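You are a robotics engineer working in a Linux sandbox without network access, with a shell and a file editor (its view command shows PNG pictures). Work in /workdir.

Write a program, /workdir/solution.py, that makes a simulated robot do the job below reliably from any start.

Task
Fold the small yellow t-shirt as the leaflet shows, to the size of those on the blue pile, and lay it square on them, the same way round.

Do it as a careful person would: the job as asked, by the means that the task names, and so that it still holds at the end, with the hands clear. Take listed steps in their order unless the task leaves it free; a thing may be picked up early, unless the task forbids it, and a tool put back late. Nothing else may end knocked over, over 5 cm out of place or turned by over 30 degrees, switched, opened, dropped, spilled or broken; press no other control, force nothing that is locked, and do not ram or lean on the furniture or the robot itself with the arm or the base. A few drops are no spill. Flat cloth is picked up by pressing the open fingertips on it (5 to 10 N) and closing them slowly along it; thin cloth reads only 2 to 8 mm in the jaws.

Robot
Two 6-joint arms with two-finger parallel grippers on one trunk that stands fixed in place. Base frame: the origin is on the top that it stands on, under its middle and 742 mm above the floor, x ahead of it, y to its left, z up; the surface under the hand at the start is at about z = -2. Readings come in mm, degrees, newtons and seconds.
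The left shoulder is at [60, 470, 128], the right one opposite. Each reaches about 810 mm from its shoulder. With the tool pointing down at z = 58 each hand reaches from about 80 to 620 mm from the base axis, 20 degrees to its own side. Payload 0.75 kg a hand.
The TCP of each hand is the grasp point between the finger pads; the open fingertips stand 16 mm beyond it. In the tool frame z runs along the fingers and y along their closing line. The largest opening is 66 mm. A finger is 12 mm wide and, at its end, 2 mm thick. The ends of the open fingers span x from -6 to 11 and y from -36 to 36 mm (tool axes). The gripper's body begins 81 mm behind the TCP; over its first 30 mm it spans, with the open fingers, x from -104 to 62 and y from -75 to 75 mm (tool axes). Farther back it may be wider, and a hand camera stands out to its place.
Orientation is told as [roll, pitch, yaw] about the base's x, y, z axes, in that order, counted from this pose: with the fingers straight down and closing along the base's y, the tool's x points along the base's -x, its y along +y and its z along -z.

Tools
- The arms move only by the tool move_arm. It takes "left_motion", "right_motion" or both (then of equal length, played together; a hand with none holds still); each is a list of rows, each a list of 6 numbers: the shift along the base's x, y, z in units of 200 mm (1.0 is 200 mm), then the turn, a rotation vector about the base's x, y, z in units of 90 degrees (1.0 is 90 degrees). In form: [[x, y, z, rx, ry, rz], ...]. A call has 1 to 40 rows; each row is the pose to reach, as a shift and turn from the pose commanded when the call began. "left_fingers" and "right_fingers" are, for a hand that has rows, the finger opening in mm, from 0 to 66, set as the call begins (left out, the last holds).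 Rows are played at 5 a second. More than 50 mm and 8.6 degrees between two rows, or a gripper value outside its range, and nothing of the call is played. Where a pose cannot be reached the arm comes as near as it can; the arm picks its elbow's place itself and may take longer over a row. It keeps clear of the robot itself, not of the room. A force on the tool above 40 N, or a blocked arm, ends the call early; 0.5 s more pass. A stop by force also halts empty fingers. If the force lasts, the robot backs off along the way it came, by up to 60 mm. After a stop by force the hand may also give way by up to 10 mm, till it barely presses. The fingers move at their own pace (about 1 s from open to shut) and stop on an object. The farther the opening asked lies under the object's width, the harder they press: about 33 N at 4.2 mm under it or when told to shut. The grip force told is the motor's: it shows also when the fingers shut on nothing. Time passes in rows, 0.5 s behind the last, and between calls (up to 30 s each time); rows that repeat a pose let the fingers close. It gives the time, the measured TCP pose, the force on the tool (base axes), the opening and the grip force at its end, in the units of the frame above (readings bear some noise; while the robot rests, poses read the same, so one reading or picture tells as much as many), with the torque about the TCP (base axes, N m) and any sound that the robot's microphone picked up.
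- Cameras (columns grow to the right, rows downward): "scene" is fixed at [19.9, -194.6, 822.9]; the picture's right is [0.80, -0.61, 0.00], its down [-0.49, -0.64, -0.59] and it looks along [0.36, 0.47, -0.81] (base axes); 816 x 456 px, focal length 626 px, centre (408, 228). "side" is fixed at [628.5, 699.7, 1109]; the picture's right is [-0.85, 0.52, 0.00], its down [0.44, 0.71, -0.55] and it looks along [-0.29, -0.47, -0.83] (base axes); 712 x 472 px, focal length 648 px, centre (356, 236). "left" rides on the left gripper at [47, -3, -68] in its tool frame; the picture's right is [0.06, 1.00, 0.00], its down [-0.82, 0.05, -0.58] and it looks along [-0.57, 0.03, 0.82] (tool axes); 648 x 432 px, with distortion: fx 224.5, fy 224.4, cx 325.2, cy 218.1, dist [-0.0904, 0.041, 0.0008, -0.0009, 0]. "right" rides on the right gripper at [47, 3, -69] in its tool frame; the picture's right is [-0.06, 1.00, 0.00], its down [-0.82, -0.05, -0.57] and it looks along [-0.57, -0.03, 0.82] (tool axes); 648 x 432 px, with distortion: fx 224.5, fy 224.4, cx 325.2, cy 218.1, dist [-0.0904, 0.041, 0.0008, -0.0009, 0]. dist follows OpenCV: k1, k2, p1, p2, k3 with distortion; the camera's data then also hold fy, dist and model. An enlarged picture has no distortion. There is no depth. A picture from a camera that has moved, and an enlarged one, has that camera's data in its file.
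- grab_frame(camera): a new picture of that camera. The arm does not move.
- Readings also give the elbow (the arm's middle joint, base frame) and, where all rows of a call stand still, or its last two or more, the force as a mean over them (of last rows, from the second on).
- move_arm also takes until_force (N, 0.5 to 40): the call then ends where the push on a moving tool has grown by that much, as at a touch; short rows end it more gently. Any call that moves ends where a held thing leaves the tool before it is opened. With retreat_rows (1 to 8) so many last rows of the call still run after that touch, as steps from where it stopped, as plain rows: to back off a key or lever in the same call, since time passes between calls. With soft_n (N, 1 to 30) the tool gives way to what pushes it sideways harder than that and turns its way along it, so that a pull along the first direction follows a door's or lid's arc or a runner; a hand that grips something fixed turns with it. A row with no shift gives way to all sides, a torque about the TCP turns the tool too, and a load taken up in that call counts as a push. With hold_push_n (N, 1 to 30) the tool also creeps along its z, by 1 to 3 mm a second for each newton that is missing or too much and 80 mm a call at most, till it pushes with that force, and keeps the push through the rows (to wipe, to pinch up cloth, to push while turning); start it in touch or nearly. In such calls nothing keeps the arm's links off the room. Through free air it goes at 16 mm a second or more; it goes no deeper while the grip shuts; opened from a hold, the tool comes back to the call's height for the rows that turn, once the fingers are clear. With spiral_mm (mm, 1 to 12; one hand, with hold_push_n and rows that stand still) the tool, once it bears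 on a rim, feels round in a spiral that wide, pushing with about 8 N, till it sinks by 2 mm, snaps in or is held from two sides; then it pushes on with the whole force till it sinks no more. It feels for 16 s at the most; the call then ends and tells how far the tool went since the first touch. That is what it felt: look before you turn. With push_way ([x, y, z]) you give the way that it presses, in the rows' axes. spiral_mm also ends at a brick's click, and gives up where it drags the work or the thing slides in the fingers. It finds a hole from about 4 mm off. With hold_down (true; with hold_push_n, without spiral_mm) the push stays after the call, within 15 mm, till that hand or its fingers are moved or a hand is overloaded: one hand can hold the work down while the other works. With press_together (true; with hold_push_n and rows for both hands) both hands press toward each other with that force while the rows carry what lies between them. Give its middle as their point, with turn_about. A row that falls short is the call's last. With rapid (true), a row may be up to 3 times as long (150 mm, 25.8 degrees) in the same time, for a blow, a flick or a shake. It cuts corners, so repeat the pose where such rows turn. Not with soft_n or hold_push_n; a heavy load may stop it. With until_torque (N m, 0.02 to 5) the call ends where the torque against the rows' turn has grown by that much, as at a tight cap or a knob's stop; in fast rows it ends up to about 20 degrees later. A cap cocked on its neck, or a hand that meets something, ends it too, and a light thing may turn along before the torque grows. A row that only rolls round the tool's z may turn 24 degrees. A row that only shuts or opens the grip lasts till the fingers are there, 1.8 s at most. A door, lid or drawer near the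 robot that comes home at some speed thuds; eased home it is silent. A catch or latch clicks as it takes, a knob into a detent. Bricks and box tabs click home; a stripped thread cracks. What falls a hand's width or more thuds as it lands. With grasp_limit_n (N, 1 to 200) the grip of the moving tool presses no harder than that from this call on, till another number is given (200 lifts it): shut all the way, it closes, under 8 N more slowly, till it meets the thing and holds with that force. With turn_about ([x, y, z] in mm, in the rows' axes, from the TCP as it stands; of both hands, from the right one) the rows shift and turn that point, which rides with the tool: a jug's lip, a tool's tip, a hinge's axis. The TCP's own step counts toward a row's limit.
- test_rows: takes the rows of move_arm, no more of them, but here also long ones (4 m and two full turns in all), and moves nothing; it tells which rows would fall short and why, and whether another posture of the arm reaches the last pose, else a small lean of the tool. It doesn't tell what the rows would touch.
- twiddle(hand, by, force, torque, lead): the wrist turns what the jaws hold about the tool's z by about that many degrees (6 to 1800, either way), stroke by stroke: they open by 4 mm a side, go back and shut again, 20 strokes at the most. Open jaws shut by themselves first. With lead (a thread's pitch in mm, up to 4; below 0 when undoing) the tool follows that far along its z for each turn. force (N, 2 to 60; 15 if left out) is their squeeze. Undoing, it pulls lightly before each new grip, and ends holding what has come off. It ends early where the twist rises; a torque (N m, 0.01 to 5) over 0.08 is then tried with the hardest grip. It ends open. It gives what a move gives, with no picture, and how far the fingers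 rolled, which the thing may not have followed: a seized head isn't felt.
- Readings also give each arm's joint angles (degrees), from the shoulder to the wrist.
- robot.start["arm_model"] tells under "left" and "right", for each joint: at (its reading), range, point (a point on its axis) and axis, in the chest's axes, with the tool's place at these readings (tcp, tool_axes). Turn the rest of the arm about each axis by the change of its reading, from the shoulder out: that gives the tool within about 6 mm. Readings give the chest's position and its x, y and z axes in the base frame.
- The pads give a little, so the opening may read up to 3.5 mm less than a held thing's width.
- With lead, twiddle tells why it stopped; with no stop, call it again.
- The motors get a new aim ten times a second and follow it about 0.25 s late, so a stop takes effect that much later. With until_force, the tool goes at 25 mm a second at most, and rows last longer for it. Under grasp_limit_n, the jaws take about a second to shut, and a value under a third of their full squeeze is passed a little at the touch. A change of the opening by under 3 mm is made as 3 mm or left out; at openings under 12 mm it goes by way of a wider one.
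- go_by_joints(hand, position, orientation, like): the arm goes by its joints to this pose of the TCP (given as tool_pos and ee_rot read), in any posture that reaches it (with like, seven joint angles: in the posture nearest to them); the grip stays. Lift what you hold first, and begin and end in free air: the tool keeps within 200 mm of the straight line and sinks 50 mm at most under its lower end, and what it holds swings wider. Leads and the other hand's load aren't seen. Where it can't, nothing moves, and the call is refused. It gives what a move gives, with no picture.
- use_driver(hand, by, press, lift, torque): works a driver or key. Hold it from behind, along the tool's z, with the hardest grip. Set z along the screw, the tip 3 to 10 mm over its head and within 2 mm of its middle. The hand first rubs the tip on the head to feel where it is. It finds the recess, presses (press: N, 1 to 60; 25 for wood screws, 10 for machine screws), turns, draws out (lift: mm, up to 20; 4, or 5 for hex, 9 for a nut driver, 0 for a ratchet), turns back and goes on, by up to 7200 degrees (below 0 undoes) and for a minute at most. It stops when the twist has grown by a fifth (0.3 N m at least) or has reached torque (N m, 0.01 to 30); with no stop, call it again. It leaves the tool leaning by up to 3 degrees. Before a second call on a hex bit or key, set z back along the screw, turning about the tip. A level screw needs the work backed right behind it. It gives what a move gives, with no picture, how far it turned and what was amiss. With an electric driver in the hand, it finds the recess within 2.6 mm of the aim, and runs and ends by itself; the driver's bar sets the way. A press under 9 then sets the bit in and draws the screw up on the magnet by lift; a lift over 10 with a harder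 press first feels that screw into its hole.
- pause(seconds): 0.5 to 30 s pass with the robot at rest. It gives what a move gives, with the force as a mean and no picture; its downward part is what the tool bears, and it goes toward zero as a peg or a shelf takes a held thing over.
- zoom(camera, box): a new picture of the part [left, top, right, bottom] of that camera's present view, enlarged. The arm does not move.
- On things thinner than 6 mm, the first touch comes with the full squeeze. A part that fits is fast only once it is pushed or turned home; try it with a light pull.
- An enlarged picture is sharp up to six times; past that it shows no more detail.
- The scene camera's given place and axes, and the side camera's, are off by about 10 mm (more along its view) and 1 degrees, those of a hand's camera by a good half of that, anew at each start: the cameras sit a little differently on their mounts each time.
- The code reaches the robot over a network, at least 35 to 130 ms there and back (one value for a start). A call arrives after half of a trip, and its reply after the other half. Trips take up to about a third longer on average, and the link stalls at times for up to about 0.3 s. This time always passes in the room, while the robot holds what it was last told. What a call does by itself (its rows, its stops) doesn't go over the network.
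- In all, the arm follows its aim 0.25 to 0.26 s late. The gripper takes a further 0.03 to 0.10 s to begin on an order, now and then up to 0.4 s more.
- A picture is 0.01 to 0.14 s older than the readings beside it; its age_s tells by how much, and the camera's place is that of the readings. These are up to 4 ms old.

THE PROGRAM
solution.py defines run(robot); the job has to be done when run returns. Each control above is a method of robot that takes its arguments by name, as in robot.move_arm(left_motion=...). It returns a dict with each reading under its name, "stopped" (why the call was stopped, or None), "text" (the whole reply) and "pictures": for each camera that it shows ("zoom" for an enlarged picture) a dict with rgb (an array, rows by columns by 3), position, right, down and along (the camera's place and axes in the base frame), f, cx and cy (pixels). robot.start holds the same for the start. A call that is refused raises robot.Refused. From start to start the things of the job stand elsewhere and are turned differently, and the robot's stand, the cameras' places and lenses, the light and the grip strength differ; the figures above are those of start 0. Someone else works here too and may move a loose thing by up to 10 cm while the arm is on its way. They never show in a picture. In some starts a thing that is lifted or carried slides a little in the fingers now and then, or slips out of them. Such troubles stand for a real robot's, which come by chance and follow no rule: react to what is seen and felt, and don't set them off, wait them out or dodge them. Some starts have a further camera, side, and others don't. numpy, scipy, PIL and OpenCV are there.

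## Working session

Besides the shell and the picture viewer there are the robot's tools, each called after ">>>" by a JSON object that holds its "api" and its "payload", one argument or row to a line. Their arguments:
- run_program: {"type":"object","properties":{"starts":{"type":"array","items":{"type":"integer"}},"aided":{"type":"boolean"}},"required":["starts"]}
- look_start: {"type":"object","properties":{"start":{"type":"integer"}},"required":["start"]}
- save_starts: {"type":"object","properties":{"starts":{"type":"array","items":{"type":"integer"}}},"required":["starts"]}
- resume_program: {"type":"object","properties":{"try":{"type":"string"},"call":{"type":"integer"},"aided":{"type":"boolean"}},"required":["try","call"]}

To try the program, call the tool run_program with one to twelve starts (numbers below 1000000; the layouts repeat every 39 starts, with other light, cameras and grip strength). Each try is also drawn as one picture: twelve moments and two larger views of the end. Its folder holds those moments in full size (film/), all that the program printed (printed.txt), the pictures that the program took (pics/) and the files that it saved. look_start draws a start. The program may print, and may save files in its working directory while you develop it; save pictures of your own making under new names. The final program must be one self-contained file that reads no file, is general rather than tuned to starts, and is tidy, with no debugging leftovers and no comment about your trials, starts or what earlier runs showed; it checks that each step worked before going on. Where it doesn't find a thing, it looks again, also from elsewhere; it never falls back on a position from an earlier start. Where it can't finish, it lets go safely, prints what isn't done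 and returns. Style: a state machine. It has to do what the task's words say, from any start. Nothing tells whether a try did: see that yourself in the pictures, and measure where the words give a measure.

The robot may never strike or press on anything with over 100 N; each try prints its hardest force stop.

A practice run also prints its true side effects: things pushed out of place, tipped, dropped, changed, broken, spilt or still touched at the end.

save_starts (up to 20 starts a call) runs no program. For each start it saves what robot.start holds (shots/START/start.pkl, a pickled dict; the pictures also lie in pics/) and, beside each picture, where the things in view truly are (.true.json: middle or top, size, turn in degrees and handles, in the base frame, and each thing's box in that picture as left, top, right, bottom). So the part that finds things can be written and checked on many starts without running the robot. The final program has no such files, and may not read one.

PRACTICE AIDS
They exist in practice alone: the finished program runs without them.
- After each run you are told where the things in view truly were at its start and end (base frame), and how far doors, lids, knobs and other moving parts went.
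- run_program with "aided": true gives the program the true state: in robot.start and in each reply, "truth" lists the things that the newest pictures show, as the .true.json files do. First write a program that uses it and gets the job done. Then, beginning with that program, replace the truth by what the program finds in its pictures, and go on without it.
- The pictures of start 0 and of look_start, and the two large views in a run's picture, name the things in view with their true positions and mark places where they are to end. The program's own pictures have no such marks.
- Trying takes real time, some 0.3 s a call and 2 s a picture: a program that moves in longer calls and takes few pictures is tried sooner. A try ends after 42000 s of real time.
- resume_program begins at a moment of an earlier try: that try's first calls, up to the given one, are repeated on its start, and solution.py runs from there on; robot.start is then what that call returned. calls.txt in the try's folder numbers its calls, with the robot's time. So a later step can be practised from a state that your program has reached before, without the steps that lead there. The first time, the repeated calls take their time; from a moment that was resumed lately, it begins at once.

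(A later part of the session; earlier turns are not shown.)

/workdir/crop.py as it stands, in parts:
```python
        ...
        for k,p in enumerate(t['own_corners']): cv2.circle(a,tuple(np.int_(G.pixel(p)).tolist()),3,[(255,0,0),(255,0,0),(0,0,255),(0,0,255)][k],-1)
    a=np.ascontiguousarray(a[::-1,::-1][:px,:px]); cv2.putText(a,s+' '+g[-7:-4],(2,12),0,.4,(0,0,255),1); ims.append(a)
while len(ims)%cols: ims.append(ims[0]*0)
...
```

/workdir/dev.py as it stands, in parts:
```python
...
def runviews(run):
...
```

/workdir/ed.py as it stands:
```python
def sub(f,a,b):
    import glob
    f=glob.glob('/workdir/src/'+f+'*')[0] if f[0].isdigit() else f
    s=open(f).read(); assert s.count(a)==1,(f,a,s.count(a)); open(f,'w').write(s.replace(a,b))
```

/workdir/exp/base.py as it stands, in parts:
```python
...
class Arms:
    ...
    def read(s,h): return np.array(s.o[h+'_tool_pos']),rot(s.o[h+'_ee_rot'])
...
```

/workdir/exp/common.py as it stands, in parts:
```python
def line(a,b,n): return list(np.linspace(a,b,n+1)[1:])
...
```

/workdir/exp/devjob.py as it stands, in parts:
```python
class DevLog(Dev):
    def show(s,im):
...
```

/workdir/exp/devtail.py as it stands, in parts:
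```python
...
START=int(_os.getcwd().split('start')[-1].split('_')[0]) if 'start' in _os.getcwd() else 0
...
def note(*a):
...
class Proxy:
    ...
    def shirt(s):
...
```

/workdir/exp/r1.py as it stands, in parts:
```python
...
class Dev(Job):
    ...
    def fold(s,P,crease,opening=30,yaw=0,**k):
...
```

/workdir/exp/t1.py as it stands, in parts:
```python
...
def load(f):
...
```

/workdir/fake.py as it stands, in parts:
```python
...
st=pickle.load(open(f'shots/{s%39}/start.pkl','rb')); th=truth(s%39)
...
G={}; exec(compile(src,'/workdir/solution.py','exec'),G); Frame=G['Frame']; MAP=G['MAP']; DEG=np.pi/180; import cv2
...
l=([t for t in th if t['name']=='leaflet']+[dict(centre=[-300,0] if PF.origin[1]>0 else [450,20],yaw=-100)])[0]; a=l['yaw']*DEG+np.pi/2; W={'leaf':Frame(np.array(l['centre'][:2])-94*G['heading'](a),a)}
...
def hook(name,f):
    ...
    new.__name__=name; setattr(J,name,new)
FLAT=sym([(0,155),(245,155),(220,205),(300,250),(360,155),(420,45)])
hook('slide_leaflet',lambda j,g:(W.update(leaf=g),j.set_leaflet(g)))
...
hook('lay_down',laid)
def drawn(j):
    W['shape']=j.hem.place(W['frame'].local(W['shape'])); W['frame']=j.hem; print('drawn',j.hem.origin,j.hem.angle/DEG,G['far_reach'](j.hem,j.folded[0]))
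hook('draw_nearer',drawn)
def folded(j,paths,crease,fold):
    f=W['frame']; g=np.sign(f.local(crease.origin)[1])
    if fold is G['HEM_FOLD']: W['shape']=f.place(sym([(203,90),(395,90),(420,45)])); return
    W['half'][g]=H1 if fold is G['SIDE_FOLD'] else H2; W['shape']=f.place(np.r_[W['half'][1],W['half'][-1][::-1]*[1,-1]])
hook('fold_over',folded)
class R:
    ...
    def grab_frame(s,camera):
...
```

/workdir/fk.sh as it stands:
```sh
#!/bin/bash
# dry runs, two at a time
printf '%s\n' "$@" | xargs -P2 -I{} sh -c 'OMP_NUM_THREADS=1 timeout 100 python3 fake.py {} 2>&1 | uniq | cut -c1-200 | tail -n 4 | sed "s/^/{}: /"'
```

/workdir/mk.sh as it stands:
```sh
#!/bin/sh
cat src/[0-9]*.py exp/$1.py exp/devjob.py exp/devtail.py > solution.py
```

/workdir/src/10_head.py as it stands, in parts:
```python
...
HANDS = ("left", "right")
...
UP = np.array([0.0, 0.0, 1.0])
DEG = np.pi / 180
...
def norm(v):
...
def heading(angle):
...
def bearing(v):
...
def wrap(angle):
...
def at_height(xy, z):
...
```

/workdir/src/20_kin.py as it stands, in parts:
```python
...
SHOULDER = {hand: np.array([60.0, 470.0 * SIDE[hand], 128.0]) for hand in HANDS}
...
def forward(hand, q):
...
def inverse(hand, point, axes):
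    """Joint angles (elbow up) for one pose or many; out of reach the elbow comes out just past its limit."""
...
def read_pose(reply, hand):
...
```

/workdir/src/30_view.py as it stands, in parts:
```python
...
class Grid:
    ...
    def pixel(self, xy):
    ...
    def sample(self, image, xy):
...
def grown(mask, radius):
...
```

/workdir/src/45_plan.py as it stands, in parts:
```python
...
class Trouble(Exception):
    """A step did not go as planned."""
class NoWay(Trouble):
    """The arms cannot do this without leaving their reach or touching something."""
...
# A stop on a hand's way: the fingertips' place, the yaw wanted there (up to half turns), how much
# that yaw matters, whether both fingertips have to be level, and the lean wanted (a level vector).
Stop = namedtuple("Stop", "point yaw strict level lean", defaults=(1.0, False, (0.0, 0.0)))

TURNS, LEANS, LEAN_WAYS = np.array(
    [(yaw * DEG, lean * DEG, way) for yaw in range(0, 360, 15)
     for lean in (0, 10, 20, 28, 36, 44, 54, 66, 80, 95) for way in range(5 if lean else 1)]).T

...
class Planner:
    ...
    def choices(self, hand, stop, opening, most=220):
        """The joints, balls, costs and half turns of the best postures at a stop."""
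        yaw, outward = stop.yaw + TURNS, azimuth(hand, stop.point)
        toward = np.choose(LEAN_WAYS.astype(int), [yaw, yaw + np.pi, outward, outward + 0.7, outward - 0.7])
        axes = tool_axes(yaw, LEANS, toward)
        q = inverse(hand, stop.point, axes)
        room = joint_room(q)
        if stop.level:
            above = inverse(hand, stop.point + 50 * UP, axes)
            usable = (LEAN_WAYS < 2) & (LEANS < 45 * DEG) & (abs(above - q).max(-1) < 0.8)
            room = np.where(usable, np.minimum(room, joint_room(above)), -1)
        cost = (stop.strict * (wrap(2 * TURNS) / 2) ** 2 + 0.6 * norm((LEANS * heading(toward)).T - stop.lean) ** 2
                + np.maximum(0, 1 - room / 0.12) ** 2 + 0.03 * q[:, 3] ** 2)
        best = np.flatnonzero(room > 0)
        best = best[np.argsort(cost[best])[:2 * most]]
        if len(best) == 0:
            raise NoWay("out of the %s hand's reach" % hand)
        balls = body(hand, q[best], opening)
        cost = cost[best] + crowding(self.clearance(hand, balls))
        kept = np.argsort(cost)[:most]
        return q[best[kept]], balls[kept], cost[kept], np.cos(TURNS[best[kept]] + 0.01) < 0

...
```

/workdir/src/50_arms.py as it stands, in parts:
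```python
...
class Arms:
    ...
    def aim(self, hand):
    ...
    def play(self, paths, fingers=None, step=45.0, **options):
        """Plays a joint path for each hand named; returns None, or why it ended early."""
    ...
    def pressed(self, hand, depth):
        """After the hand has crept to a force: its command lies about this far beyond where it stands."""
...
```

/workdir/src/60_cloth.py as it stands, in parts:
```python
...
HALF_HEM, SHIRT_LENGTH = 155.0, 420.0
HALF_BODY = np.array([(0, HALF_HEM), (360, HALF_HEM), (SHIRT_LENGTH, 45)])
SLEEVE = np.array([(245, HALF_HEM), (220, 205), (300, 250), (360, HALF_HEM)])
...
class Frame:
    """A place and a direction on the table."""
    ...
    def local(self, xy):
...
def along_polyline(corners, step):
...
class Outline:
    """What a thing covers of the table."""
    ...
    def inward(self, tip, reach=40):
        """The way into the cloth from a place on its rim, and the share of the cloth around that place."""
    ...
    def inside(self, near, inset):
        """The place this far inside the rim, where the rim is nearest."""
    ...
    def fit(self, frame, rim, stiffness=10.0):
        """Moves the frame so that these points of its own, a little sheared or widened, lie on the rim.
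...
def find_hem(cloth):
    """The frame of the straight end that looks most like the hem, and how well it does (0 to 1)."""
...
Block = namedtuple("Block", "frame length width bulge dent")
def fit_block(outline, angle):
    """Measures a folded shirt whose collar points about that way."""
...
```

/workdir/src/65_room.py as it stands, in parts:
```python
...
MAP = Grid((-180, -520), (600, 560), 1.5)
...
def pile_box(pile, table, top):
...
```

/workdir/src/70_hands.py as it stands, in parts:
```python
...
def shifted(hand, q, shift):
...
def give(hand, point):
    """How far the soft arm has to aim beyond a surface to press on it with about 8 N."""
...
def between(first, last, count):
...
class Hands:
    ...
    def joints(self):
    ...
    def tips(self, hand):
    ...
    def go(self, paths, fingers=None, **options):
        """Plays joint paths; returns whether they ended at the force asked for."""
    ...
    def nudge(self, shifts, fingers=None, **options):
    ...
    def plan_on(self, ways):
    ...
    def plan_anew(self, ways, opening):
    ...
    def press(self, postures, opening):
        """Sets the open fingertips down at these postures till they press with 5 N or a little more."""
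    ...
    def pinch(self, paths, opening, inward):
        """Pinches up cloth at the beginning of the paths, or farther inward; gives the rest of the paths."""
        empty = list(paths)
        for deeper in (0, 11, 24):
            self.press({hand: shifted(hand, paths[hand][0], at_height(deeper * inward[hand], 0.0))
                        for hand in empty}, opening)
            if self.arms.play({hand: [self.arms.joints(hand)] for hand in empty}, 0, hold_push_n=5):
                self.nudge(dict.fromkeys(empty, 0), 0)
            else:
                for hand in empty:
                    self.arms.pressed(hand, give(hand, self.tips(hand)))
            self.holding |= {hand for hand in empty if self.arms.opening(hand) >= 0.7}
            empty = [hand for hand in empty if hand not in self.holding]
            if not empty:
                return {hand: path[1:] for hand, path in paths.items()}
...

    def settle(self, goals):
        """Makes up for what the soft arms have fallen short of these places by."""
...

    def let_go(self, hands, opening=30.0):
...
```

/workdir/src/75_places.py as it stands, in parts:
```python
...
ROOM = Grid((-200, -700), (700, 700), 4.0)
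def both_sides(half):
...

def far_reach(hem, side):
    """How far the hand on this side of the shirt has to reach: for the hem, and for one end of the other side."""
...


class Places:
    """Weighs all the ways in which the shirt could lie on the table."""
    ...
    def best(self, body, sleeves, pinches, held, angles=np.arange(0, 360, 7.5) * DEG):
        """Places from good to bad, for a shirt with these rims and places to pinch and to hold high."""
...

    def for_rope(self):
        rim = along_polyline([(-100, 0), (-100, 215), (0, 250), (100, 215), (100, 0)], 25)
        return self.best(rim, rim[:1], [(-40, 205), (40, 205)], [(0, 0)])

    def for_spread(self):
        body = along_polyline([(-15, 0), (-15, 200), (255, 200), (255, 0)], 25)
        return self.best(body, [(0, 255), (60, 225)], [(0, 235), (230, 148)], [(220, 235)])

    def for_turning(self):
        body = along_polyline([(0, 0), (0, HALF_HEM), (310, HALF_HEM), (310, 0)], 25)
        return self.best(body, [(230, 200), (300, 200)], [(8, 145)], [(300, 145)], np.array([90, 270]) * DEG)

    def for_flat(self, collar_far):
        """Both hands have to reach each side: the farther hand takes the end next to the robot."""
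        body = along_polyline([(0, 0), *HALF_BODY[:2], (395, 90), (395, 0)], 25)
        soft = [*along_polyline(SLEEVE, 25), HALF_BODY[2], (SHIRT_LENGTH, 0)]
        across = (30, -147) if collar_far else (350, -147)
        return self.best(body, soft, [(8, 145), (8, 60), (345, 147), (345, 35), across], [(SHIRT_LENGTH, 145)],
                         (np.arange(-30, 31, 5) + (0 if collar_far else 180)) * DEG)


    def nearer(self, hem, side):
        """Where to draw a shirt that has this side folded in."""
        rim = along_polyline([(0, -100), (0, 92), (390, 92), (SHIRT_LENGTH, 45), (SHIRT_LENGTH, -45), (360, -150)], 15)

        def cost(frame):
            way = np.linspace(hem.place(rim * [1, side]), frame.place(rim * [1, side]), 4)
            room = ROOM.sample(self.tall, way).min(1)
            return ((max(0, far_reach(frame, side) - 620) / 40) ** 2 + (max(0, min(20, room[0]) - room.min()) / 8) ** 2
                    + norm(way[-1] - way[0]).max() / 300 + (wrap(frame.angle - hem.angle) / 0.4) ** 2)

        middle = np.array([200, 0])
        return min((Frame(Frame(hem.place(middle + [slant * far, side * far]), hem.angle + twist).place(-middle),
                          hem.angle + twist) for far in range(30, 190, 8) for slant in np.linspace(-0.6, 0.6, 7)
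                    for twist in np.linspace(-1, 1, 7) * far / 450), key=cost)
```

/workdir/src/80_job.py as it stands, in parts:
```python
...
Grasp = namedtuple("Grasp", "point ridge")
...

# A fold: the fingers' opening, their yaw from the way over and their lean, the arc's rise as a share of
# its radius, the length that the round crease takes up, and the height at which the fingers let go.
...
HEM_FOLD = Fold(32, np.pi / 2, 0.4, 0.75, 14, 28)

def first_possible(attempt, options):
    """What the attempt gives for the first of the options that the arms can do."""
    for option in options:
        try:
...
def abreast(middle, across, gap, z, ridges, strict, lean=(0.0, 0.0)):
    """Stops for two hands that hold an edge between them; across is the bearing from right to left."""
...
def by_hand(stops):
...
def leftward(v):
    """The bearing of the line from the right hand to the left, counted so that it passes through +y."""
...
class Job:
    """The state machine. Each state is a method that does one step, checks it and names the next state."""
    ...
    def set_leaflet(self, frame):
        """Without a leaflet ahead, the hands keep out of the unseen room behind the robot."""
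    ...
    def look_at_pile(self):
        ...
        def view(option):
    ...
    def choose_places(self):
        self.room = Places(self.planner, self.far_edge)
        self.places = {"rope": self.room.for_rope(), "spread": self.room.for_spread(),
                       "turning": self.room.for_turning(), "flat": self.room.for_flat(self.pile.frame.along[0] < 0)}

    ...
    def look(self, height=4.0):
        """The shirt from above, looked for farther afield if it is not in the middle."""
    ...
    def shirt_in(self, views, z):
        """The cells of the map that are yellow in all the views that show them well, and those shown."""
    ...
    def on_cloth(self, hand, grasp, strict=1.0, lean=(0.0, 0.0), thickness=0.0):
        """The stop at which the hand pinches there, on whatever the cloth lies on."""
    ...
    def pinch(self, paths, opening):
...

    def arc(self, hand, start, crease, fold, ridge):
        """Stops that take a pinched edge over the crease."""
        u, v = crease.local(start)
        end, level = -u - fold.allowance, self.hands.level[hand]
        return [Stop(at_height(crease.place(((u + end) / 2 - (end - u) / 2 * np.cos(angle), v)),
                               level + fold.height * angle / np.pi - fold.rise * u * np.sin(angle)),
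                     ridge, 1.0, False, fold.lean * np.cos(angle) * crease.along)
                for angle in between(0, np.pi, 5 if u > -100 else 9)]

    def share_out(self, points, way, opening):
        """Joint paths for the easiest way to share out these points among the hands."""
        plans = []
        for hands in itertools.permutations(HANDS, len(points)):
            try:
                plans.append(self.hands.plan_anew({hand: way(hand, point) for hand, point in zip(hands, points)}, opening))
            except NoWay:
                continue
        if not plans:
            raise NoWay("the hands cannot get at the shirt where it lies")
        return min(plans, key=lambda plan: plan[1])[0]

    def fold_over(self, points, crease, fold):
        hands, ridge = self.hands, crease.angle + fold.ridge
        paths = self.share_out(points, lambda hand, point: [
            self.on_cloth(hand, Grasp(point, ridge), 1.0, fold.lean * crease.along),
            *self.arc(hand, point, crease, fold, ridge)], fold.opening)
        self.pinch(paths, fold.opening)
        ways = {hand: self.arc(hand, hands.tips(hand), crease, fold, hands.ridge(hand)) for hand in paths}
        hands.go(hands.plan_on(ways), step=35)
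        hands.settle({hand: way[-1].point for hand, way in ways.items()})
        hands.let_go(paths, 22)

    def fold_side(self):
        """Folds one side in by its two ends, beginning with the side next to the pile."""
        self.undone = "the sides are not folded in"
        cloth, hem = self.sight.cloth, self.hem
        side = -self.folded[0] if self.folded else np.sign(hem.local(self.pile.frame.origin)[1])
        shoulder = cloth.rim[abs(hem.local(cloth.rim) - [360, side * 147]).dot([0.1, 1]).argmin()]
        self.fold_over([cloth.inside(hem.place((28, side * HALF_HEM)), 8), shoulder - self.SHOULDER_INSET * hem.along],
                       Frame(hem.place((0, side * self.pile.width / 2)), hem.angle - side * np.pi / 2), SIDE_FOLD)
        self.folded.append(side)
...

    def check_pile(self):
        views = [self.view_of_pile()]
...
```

View /workdir/v/a.png

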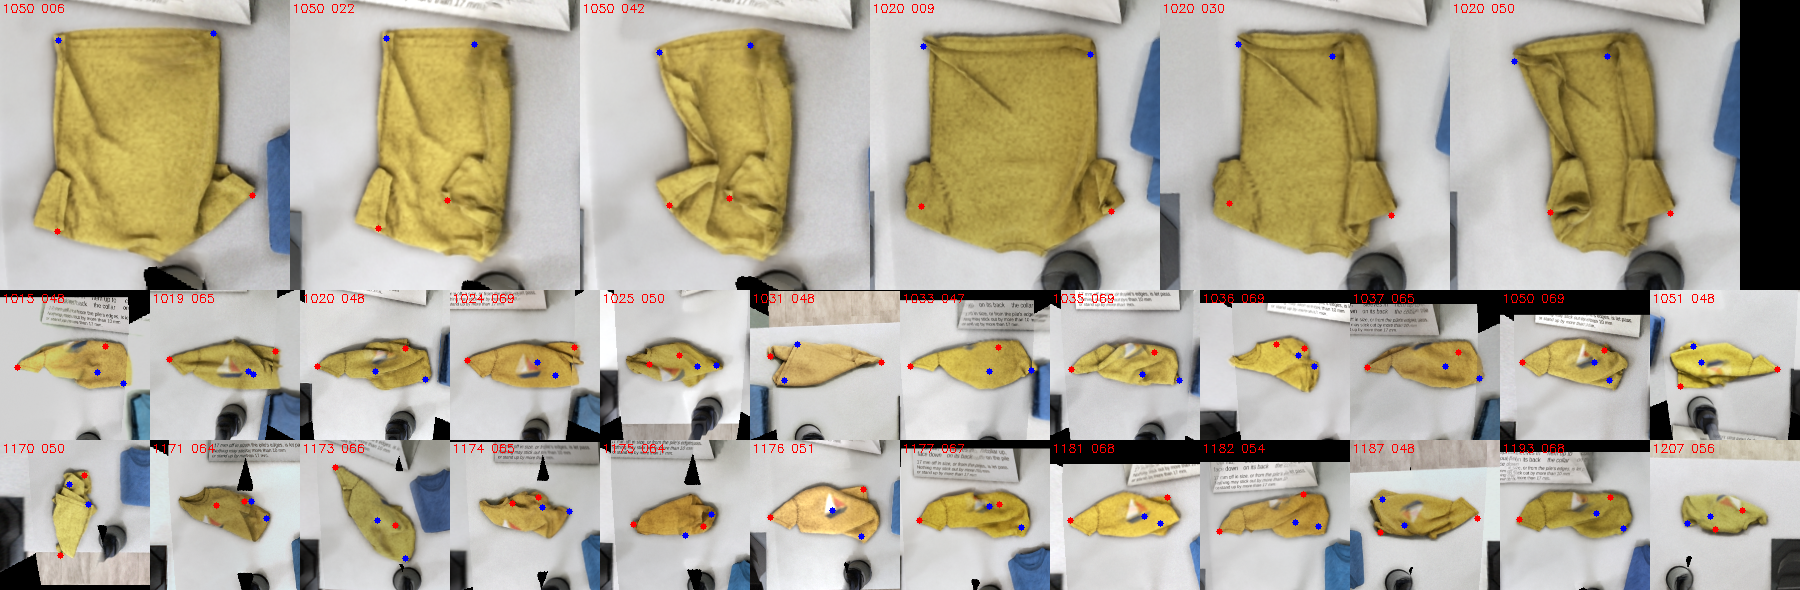

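```bash
cd /workdir && python3 - <<'EOF'
from ed import sub
sub('/workdir/crop.py',"    a=np.ascontiguousarray(a[::-1,::-1]","""    if os.environ.get('G'):
        L=pickle.load(open(os.path.dirname(g)+'/log.pkl','rb'))
        for nm,kw,o in L[int(g[-7:-4]):]:
            if nm=='grab_frame' and kw['camera'] in HANDS: break
            if 'hold_push_n' in kw:
                for h in HANDS:
                    if h+'_motion' in kw:
                        e=pickle.load(open(os.path.dirname(g)+'/cal.pkl','rb'))[0][h]; p,A=forward(h,inverse(h,*read_pose(o,h))+e[:6]); q=np.int_(G.pixel([p+17*A[:,1],p-17*A[:,1]])).tolist()
                        cv2.line(a,q[0],q[1],(0,200,0) if o[h+'_gripper_width']>.7 else (255,0,255),2)
    a=np.ascontiguousarray(a[::-1,::-1]""")
EOF
G=1 T=1 W=620 python3 crop.py 014 8 225 1173/66-142 1176/51-134 1181/68-147 1193/68-141 1187/48-170 1207/67-101
```

```text
(no output)
```

View /workdir/v/a.png

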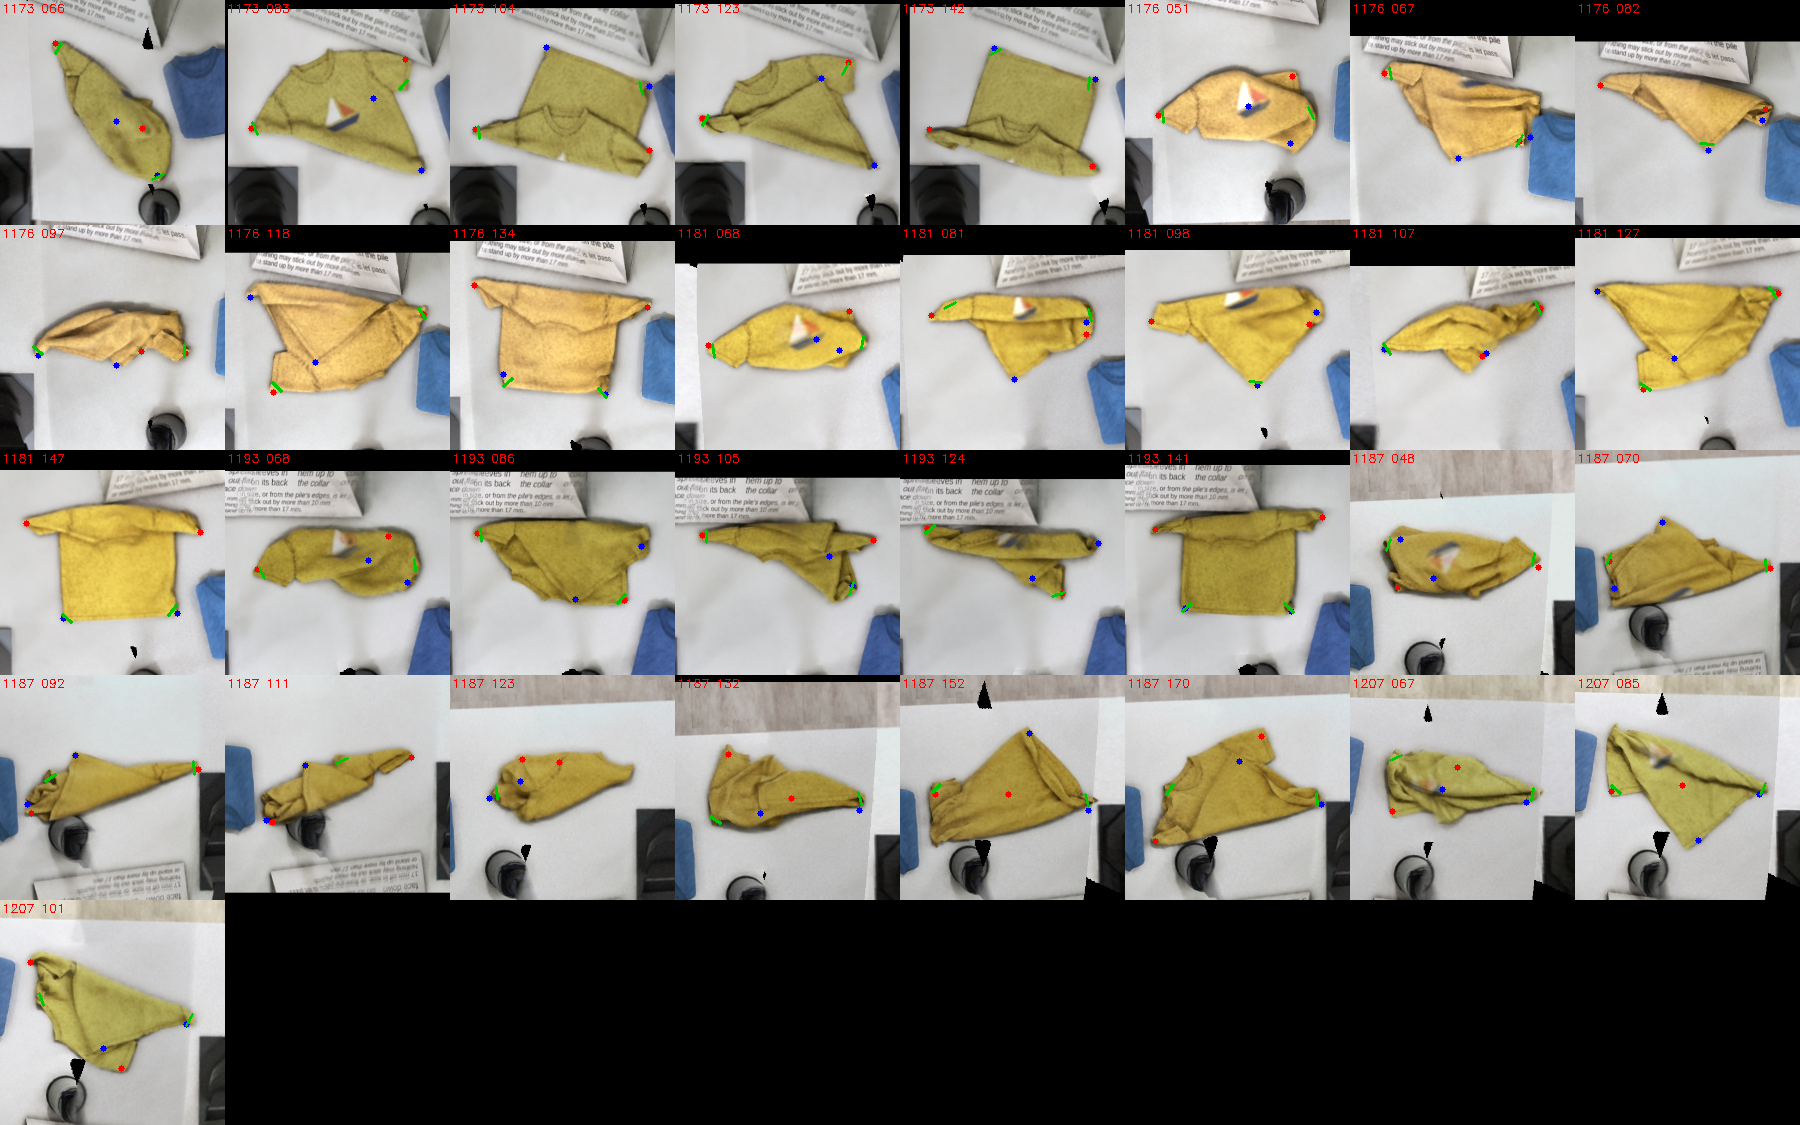

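```bash
cd /workdir && G=1 T=1 W=620 python3 crop.py 014 7 255 1170/176-200 1171/178-223 1207/147-224 1174/191-205 1176/134-149 1177/104-125 1193/158 1173/157 1182/92; sh(){ awk -v a=$2 -v b=$3 '/^#/{n=substr($1,2)+0} n>=a&&n<=b' runs/014_start$1/notes.txt | sed 's/  */ /g;s/ rows//;s/[0-9.]*s\/[0-9]* //' | cut -c1-130; echo; }; sh 1171 182 187; sh 1170 194 197; sh 1182 102 106; sh 1207 192 197
```

```text
#182 1 l:[207 223 -1] F[ 0.1 -1.7 10. ] w2.5/30 r:[164 -54 -5] F[-0.7 -1.1 8.5] w2.1/30 
#183 10 l:[ 5 186 435] F[ 1. 2.9 -4. ] w2.4/30 r:[ 74 -87 424] F[-0.1 0. -0.6] w1.9/30 
#184 19 l:[393 292 11] F[-3.8 0.4 1.4] w2.4/30 r:[465 8 2] F[-0.1 1.6 1. ] w1.9/30 
#185 1 l:[396 291 8] F[-3.3 0.5 2. ] w2.4/31 r:[468 12 1] F[-4.5 -4.3 1.5] w1.9/30 
#186 1 l:[396 292 8] F[-0.3 0.6 -0.4] w30.3/0 r:[468 12 0] F[-3.6 -3.5 -0.2] w30.0/0 
#187 3 l:[398 291 56] F[-0.4 0.4 -2.1] w30.4/0 r:[467 11 41] F[-0.6 -1. -1.9] w30.0/0 

#194 1 l:[113 78 5] F[-0.8 0.4 5.9] w2.2/33 
#195 26 l:[-27 231 67] F[-0.3 -0.7 0.6] w2.2/33 
#196 1 l:[-28 233 65] F[ 0.2 -0.4 0.1] w30.1/0 
#197 3 l:[-31 237 121] F[ 0.2 -0.2 -1.9] w30.1/0 

#102 6 l:[233 230 368] F[ 0.1 0.2 -1.6] w66.0/0 r:[ 228 -155 372] F[1.4 2.7 3.6] w65.6/0 
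#103 pic left
#104 pic right
#105 3 l:[308 452 377] F[2.7 0.5 2.9] w66.0/0 r:[ 318 -371 379] F[2.5 1.1 2.4] w65.6/0 
#106 pic left

#192 3 l:[71 59 58] F[-0.6 0.3 -2.6] w29.8/0 r:[ 58 -243 68] F[ 0.6 0.5 -1.1] w30.3/0 
#193 10 l:[232 167 354] F[ 0.1 -0.1 -2. ] w65.8/0 r:[ 229 -219 380] F[-0.9 -2.9 -2.6] w66.0/0 
#194 pic left
#195 pic right
#196 4 l:[314 384 368] F[2.2 0.1 3.8] w65.8/0 r:[ 325 -447 381] F[ 2.6 -0.7 2.3] w66.0/0 
#197 pic left
```

View /workdir/v/a.png

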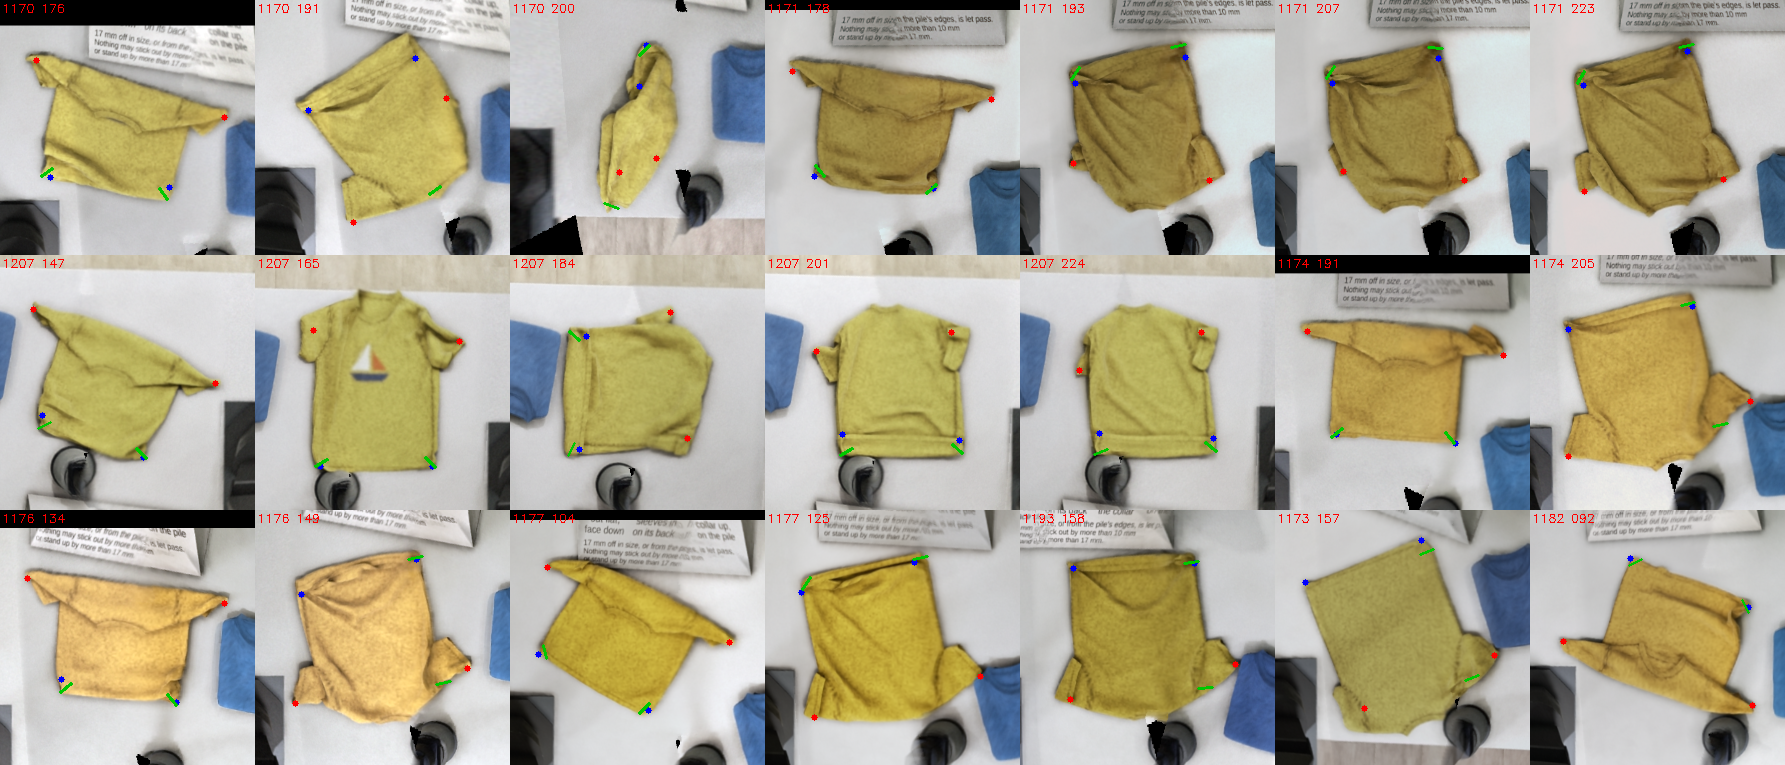

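```bash
cd /workdir && cp -r src src_014 && python3 - <<'EOF'
from ed import sub
s=open('src/80_job.py').read()
a=s.index('    def arc(self'); b=s.index('    def check_pile(self')
s=s[:a]+'''    def arc(self, hand, start, crease, fold, ridge):
        """Stops that take a pinched edge over the crease."""
        u, v = crease.local(start)
        end, level = -u - fold.allowance, self.hands.level[hand]
        return [Stop(at_height(crease.place(((u + end) / 2 - (end - u) / 2 * np.cos(angle), v)),
                               level + fold.height * angle / np.pi - fold.rise * u * np.sin(angle)),
                     ridge, 1.0, False, 0.4 * np.cos(angle) * crease.along) for angle in between(0, np.pi, 8)]

    def share_out(self, points, way, opening):
        """Joint paths for the easiest way to share out these points among the hands."""
        plans = []
        for hands in itertools.permutations(HANDS, len(points)):
            try:
                plans.append(self.hands.plan_anew({hand: way(hand, point) for hand, point in zip(hands, points)}, opening))
            except NoWay:
                continue
        if not plans:
            raise NoWay("the hands cannot get at the shirt where it lies")
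        return min(plans, key=lambda plan: plan[1])[0]

    def fold_over(self, points, crease, fold):
        hands, ridge = self.hands, crease.angle + np.pi / 2
        paths = self.share_out(points, lambda hand, point: [
            self.on_cloth(hand, Grasp(point, ridge)), *self.arc(hand, point, crease, fold, ridge)], fold.opening)
        self.pinch(paths, fold.opening)
        ways = {hand: self.arc(hand, hands.tips(hand), crease, fold, hands.ridge(hand)) for hand in paths}
        hands.go(hands.plan_on(ways), step=35)
        hands.settle({hand: way[-1].point for hand, way in ways.items()})
        hands.let_go(paths, 22)

    def slide(self, points, frame, goal):
        """Presses the fingertips on these points of the frame and slides the shirt till the frame is at the goal."""
        paths = self.share_out(points, lambda hand, point: [
            self.on_cloth(hand, Grasp(x[:2], x[2]), 0.1)
            for x in np.linspace([*frame.place(point), frame.angle], [*goal.place(point), goal.angle], 3)], 24)
        self.hands.wipe(paths, 24)

    def cuff(self, side):
        """Where to pinch the sleeve's end, clear of the things around it."""
        cloth = self.sight.cloth
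        u, v = self.hem.local(cloth.rim).T
        room = ROOM.sample(np.minimum(self.room.tall, self.room.low + 10), cloth.rim)
        return cloth.inside(cloth.rim[np.argmax(np.minimum(side * v, 215) - 0.3 * abs(u - 325)
                                                - 1.5 * np.maximum(0, 22 - room))], 10)

    def fold_side(self):
        """Folds one side in by the hem's corner and the cuff, beginning with the side next to the pile."""
        self.undone = "the sides are not folded in"
        cloth, hem = self.sight.cloth, self.hem
        side = -self.folded[0] if self.folded else np.sign(hem.local(self.pile.frame.origin)[1])
        self.fold_over([cloth.inside(hem.place((28, side * HALF_HEM)), 8), self.cuff(side)],
                       Frame(hem.place((0, side * self.pile.width / 2)), hem.angle - side * np.pi / 2), self.SIDE_FOLD)
        self.folded.append(side)
        return self.check_side if len(self.folded) == 2 else self.draw_nearer

    def draw_nearer(self):
        """Slides the shirt toward its first crease, so that both hands reach the other side."""
        side = self.folded[0]
        goal = self.room.nearer(self.hem, side, self.hem.local(self.cuff(-side)))
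        if norm(goal.origin - self.hem.origin) > 5:
            self.slide([(50, side * 55), (320, side * 55)], self.hem, goal)
            self.hem = goal
        return self.check_side

    def check_side(self):
        """Finds the first crease anew, since the shirt is measured from it."""
        cloth, first, half = self.look(7), self.folded[0], self.pile.width / 2
        rim = np.r_[along_polyline([(20, first * half), (340, first * half)], 10), along_polyline([(0, -70), (0, 70)], 16)]
        self.hem, depths = cloth.fit(self.hem, rim)
        if np.median(abs(depths)) > 6:
            raise Trouble("the side did not fold straight")
        return self.fold_hem if len(self.folded) == 2 else self.fold_side

    def fold_hem(self):
        self.undone = "the hem is not folded up"
        cloth = self.sight.cloth
        strip = self.strip = fit_block(cloth, self.hem.angle)
        crease = Frame(strip.frame.place((strip.length - self.pile.length + self.SHORTER, 0)), strip.frame.angle)
        self.fold_over([cloth.inside(strip.frame.place((0, side * 62)), 9) for side in (1, -1)], crease, self.HEM_FOLD)
        self.hem = crease
        return self.draw_clear

    def draw_clear(self):
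        """Slides the packet to where the hands have room at its collar end."""
        goal = self.room.clear_of_things(self.hem, self.pile.length)
        if norm(goal.origin - self.hem.origin) > 5:
            self.slide([(45, 62), (45, -62)], self.hem, goal)
        return self.carry_to_pile

    def carry_stops(self, packet, grips, across):
        """Stops that take all layers at the shoulders, hang the packet up and lay it on the pile the other side up."""
        pile, top, frame = self.pile.frame, self.pile_top, packet.frame
        left = np.sign(frame.across[1])
        first, last = leftward(left * frame.across), leftward(-left * pile.across)
        gap, off, hang = across[0] - across[1], left * np.mean(across), frame.local(np.mean(grips, 0))[0]
        ridges, tilt = dict.fromkeys(HANDS, 0.0), self.TILT
        stops = [{hand: Stop(at_height(grip, self.hands.level[hand] + self.CARRY_OPENING / 2 * np.sin(tilt)), first,
                             3.0, False, -tilt * frame.along, 20.0) for hand, grip in zip(HANDS, grips)}]
        high = top + hang + 40
        for share in (0.15, 0.45, 0.75, 1):
            stops.append(abreast(frame.place((hang - 0.7 * hang * share ** 1.5, off)), first, gap, high * share,
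                                 ridges, 0.5, -0.5 * (1 - share) * frame.along))
        begin, end = frame.place((0.3 * hang, off)), pile.place((self.TOUCH, -off))
        for x in between([*begin, first], [*end, last], 5):
            clear_of_mast = np.sqrt(max(0, 1 - (x[1] / 210) ** 2)) * 150
            stops.append(abreast(np.array([max(x[0], clear_of_mast or x[0]), x[1]]), x[2], gap, high, ridges, 0.5))
        for share in np.linspace(0, 1, 8):
            u, z = self.TOUCH + (hang - self.TOUCH) * share, top + 20 + (hang - 20 - self.SINK) * (1 - share ** 1.25)
            stops.append(abreast(pile.place((u, -off)), last, gap, z, ridges, 1.0, -0.6 * share * pile.along))
        return stops

    def carry_to_pile(self):
        """Hangs the packet from its collar end, which keeps its folds shut, and lays it on the pile."""
        self.undone = "the shirt is not on the pile"
        self.look_at_pile()
        hands, cloth = self.hands, self.look(10)
        packet = self.packet = fit_block(cloth, self.hem.angle)
        u, v = packet.frame.local(cloth.rim).T

        def plan(across):
            grips = [packet.frame.place((u[abs(v - place) < 5].max() - self.CARRY_INSET, place))
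                     for place in np.sign(packet.frame.across[1]) * np.array(across)]
            stops = self.carry_stops(packet, grips, across)
            return stops, hands.plan_anew(by_hand(stops), self.CARRY_OPENING)[0]

        stops, paths = first_possible(plan, [(64, -64), (69, -69), (40, -70), (70, -40)])
        paths = hands.pinch(paths, self.CARRY_OPENING, dict.fromkeys(HANDS, -packet.frame.along))
        hands.go({hand: path[:2] for hand, path in paths.items()})
        self.snap()
        hands.go({hand: path[2:9] for hand, path in paths.items()})
        self.snap()
        hands.go({hand: path[9:] for hand, path in paths.items()}, step=30)
        hands.settle({hand: stop.point for hand, stop in stops[-1].items()})
        hands.let_go(HANDS, 40)
        return self.check_pile

'''+s[b:]
s=s[:s.index('# A fold: the fingers')]+'''# A fold: the fingers' opening, the arc's rise as a share of its radius, the length that the round
# crease takes up, and the height at which the fingers let go.
Fold = namedtuple("Fold", "opening rise allowance height")
'''+s[s.index('\n\ndef first_possible'):]
open('src/80_job.py','w').write(s)
sub('45','''# that yaw matters, whether both fingertips have to be level, and the lean wanted (a level vector).
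Stop = namedtuple("Stop", "point yaw strict level lean", defaults=(1.0, False, (0.0, 0.0)))''','''# that yaw matters, whether both fingertips have to be level, the lean wanted (a level vector) and
# how much that matters.
Stop = namedtuple("Stop", "point yaw strict level lean firm", defaults=(1.0, False, (0.0, 0.0), 0.6))''')
sub('45','for way in range(5 if lean else 1)','for way in range(6 if lean else 1)')
sub('45','''[yaw, yaw + np.pi, outward, outward + 0.7, outward - 0.7])''','''
                           [yaw, yaw + np.pi, outward, outward + 0.7, outward - 0.7, bearing(stop.lean)])''')
sub('45','+ 0.6 * norm((LEANS','+ stop.firm * norm((LEANS')
sub('70','''            if self.arms.play({hand: [self.arms.joints(hand)] for hand in empty}, 0, hold_push_n=5):''','''            slopes = {hand: abs(self.arms.aim(hand)[1][2, 1]) for hand in empty}
            if max(slopes.values()) > 0.1:
                for share in (0.65, 0.3):
                    self.nudge({hand: -0.35 * opening / 2 * slope * UP for hand, slope in slopes.items()}, share * opening)
            if self.arms.play({hand: [self.arms.joints(hand)] for hand in empty}, 0, hold_push_n=5):''')
sub('70','''    def settle(self''','''    def wipe(self, paths, opening):
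        """Presses the fingertips down and keeps them pressed along the paths."""
        self.press({hand: path[0] for hand, path in paths.items()}, opening)
        beyond = {hand: self.arms.aim(hand)[0] - forward(hand, path[0])[0] for hand, path in paths.items()}
        self.go({hand: [shifted(hand, q, beyond[hand]) for q in path[1:]] for hand, path in paths.items()},
                step=14, hold_push_n=3)
        for hand in paths:
            self.arms.pressed(hand, 0.7 * give(hand, self.tips(hand)))
        self.nudge(dict.fromkeys(paths, 60 * UP))

    def settle(self''')
s=open('src/75_places.py').read()
s=s[:s.index('def far_reach')]+s[s.index('class Places'):s.index('    def for_rope')]+'''    def for_rope(self):
        rim = along_polyline([(-100, 0), (-100, 235), (0, 270), (100, 235), (100, 0)], 25)
        return self.best(rim, rim[:1], [(-40, 235), (40, 235)], [(0, 0)])

    def for_spread(self, collar_far):
        """The free edge comes to lie where the hem is wanted, so that the shirt need not be turned over by its hem."""
        body = along_polyline([(-15, 0), (-15, 180), (320, 180), (320, 0)], 25)
        return self.best(body, [(0, 255), (60, 225)], [(0, 235), (295, 148)], [(300, 235)],
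                         (np.arange(-45, 46, 5) + (180 if collar_far else 0)) * DEG)

    def for_flat(self, collar_far):
        body = along_polyline([(0, 0), *HALF_BODY, (SHIRT_LENGTH, 0)], 25)
        return self.best(body, along_polyline(SLEEVE, 25), [(8, 145), (8, 60), (325, 195)], [(SHIRT_LENGTH, 145)],
                         (np.arange(-30, 31, 5) + (0 if collar_far else 180)) * DEG)

    def nearer(self, hem, side, cuff):
        """Where to slide a shirt with this side folded in, for that side's hand to reach the hem and the other side."""
        hand = "left" if side * hem.across[1] > 0 else "right"
        rim = along_polyline([(0, -100), (0, 92), (390, 92), (SHIRT_LENGTH, 45), (SHIRT_LENGTH, -45), (360, -150)], 15)

        def cost(frame):
            way = np.linspace(hem.place(rim * [1, side]), frame.place(rim * [1, side]), 5)
            room = ROOM.sample(self.tall, way).min(1)
            reach = norm(frame.place([(8, side * 60), (30, -side * 147), cuff]) - SHOULDER[hand][:2])
            return ((max(0, reach[0] - 630, reach[1:].min() - 630) / 40) ** 2
                    + (max(0, min(22, room[0]) - room.min()) / 8) ** 2 + (max(0, 22 - room[-1]) / 12) ** 2
                    + np.sqrt(norm(way[-1] - way[0]).max() / 150) + (wrap(frame.angle - hem.angle) / 0.4) ** 2)

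        middle = np.array([200, 0])
        return min((Frame(Frame(hem.place(middle + [slant * far, side * far]), hem.angle + twist).place(-middle),
                          hem.angle + twist) for far in range(0, 230, 8) for slant in np.linspace(-0.6, 0.6, 13)
                    for twist in np.linspace(-1, 1, 7) * far / 450), key=cost)

    def clear_of_things(self, packet, length):
        """Where to slide a packet, backward, so that there is room for the hands beyond its collar end."""
        frames = [Frame(packet.place((-far, 0)), packet.angle) for far in (0, *range(40, 190, 10))]
        return min(frames, key=lambda frame: max(0, 45 - ROOM.sample(
            self.tall, frame.place(both_sides([(length + 75, 0), (length + 75, 65)]))).min()))
'''
open('src/75_places.py','w').write(s)
EOF
cat > exp/par.py <<'EOF'

class Par(Job):
    SIDE_FOLD=Fold(34,.9,6,16); HEM_FOLD=Fold(32,.75,14,28); SHORTER=0; TILT=.3; CARRY_OPENING=56; CARRY_INSET=17; TOUCH=5; SINK=5
    HEM_INSET=11; HEM_SLANT=np.pi/4; HEM_LEAN=.4
    def snap(s):
        s.robot.grab_frame(camera='scene'); [s.hands.view(h) for h in HANDS]; s.robot.shirt()
    def blk(s,name,b,ref=None):
        note('BLOCK',name,b.frame.origin if ref is None else ref.local(b.frame.origin),round(wrap(b.frame.angle-(ref.angle if ref else 0))/DEG,1),np.array(b[1:]))
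    def fold_hem(s):
        try: return Job.fold_hem(s)
        finally: s.blk('strip',s.strip)
    def slide(s,p,f,g):
        note('NOTE slide',f.origin,round(f.angle/DEG),'to',g.origin,round(g.angle/DEG)); Job.slide(s,p,f,g)
    def check_pile(s):
        s.blk('packet',s.packet)
        try: n=Job.check_pile(s)
        finally: s.show(s.sight.image)
        s.blk('laid',s.packet,s.pile.frame); s.blk('pile',s.pile); return n
EOF
cat > exp/rest.py <<'EOF'
import re as _re
def restore(s,run):
    d='/workdir/runs/'+run; cal=_pk.load(open(d+'/cal.pkl','rb')); s.arms.errors,s.hands.white,s.hands.fingers=cal[:3]
    t=[l for l in open(d+'/notes.txt') if l.startswith('places')][-1].replace('np.float64','').replace('None','0 0 0'); x=[float(v) for v in _re.findall(r'-?\d+\.?\d*',t[t.index('level'):])]
    s.hands.level=dict(left=x[0],right=x[1]); s.planner.table=(x[0]+x[1])/2
    s.pile=Block(Frame(np.array(x[2:4])-x[5]/2*heading(x[4]*DEG),x[4]*DEG),*x[5:9]); s.pile_top=x[9]; s.planner.things['pile']=pile_box(s.pile,s.planner.table,s.pile_top+5)
    s.set_leaflet(Frame(x[10:12],x[12]*DEG) if x[10] else None); s.far_edge=600 if x[10] else 440; s.choose_places()
    for h in HANDS:
        p,A=s.arms.command[h]; s.arms.command[h]=p+6*UP,A
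EOF
cat exp/par.py exp/rest.py > exp/r2.py; cat >> exp/r2.py <<'EOF'
class Dev(Par):
    def run(s):
        if _os.path.exists('/tmp/fakeflag') and '/tmp/f_' in _os.getcwd(): return Job.run(s)
        restore(s,'010_start%d'%START); s.hem=find_hem(s.look())[0]; st=s.fold_side
        while st!=s.finish: note('NOTE',st.__name__); st=st()
EOF
python3 - <<'EOF'
from ed import sub
sub('80','''        self.places = {"rope": self.room.for_rope(), "spread": self.room.for_spread(),
                       "turning": self.room.for_turning(), "flat": self.room.for_flat(self.pile.frame.along[0] < 0)}''','''        collar_far = self.pile.frame.along[0] < 0
        self.places = {"rope": self.room.for_rope(), "spread": self.room.for_spread(collar_far),
                       "flat": self.room.for_flat(collar_far)}''')
f='/workdir/fake.py'; s=open(f).read()
s=s[:s.index('def drawn(j)')]+'''def drawn(j,p,a,b):
    W['shape']=b.place(a.local(W['shape'])); W['frame']=Frame(b.place(a.local(W['frame'].origin)),W['frame'].angle+b.angle-a.angle)
hook('slide',drawn)
'''+s[s.index('def folded('):]
s=s.replace("if fold is G['HEM_FOLD']:","if abs(f.local(crease.origin)[0])>100:").replace("H1 if fold is G['SIDE_FOLD'] else H2","H2").replace("(220,205),(300,250)","(265,205),(345,215)")
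open(f,'w').write(s)
EOF
touch /tmp/fakeflag; ./mk.sh r2; ./fk.sh 1050 1020 1031 1170; grep -h NOTE /tmp/f_start{1050,1020,1031,1170}/notes.txt | head -12
```

```text
1020:                                                ~~~~~~~~~~~^^^^^^^^^^^
1020: KeyError: 'turning'
1020: 
1020: 1020 6 time 57
1050:                                                ~~~~~~~~~~~^^^^^^^^^^^
1050: KeyError: 'turning'
1050: 
1050: 1050 36 time 70
1031:                                                ~~~~~~~~~~~^^^^^^^^^^^
1031: KeyError: 'turning'
1031: 
1031: 1031 17 time 56
1170:                                                ~~~~~~~~~~~^^^^^^^^^^^
1170: KeyError: 'turning'
1170: 
1170: 1170 0 time 57
```

```bash
cd /workdir && cat > exp/data.py <<'EOF'
exec(open('dev.py').read())
import os
def looks(pat):
    "(name, Outline, truth, image) for every look of these runs"
    for d in sorted(glob.glob(pat)):
        c=d+'/masks.pkl'
        if not os.path.exists(c):
            V,cal,th=runviews(d); out={}
            class J: leaflet=None
            for f in sorted(glob.glob(d+'/o*.pkl')):
                n=int(f[-7:-4]); vs=[V[k] for k in (n-7,n-6,n-4,n-3,n-1,n) if k in V and (k>=n-1 or all(j in V for j in (n-3,n-4)) and (k>=n-4 or n-6 in V and n-7 in V))]
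                out[n]=Job.shirt_in(J,vs,0)[0]
            pickle.dump(out,open(c,'wb'))
        for n,m in pickle.load(open(c,'rb')).items():
            if m.sum()>3000: t,im=pickle.load(open(f'{d}/o{n:03d}.pkl','rb')); yield d.split('start')[-1]+'/%d'%n,Outline(MAP,m),t,np.float32(im)
EOF
cat > /tmp/a.py <<'EOF'
exec(open('exp/data.py').read())
seen=set()
for name,O,t,im in looks('runs/01[04]_*'):
    s=name.split('/')[0]
    if s in seen: continue
    seen.add(s); O=Outline(MAP,ndimage.binary_fill_holes(grown(grown(O.mask,8),-8))); T=O.tips(); P=np.array([p for p,_ in T]); k=norm(P-t['own_corners'][3][:2]).argmin(); far=norm(P-P[k])>45
    w=np.maximum(O.field[O.mask],0); out=[]
    for sc in (norm(P-O.points.mean(0)),norm(P-np.average(O.points,0,w**4)),np.array([norm(O.rim-p).max() for p in P]),-300*np.array([O.inward(p,120)[1] for p in P])): out.append(round(sc[k]-sc[far].max()))
    print(s,out,end='; ')
EOF
python3 /tmp/a.py
```

```text
1015 [4, 7, -5, 3]; 1019 [3, 8, -6, 2]; 1020 [4, 5, -4, 2]; 1024 [4, 10, -4, 3]; 1025 [5, 8, -2, 4]; 1031 [5, 6, -1, 3]; 1033 [5, 11, -3, 4]; 1035 [-1, -24, -2, -10]; 1036 [4, 8, -4, 3]; 1037 [4, 8, -2, 3]; 1050 [4, 10, -2, 3]; 1051 [3, 8, -6, 2]; 1170 [4, 7, -2, 3]; 1171 [3, 6, -3, 3]; 1173 [2, 8, -4, 2]; 1174 [5, 11, -2, 4]; 1175 [3, 8, -7, 3]; 1176 [4, 9, -4, 3]; 1177 [5, 9, -1, 3]; 1181 [5, 8, -3, 3]; 1182 [4, 10, -2, 2]; 1187 [2, 5, -6, 0]; 1193 [3, 7, -3, 2]; 1207 [2, 10, -5, 1]; 
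```

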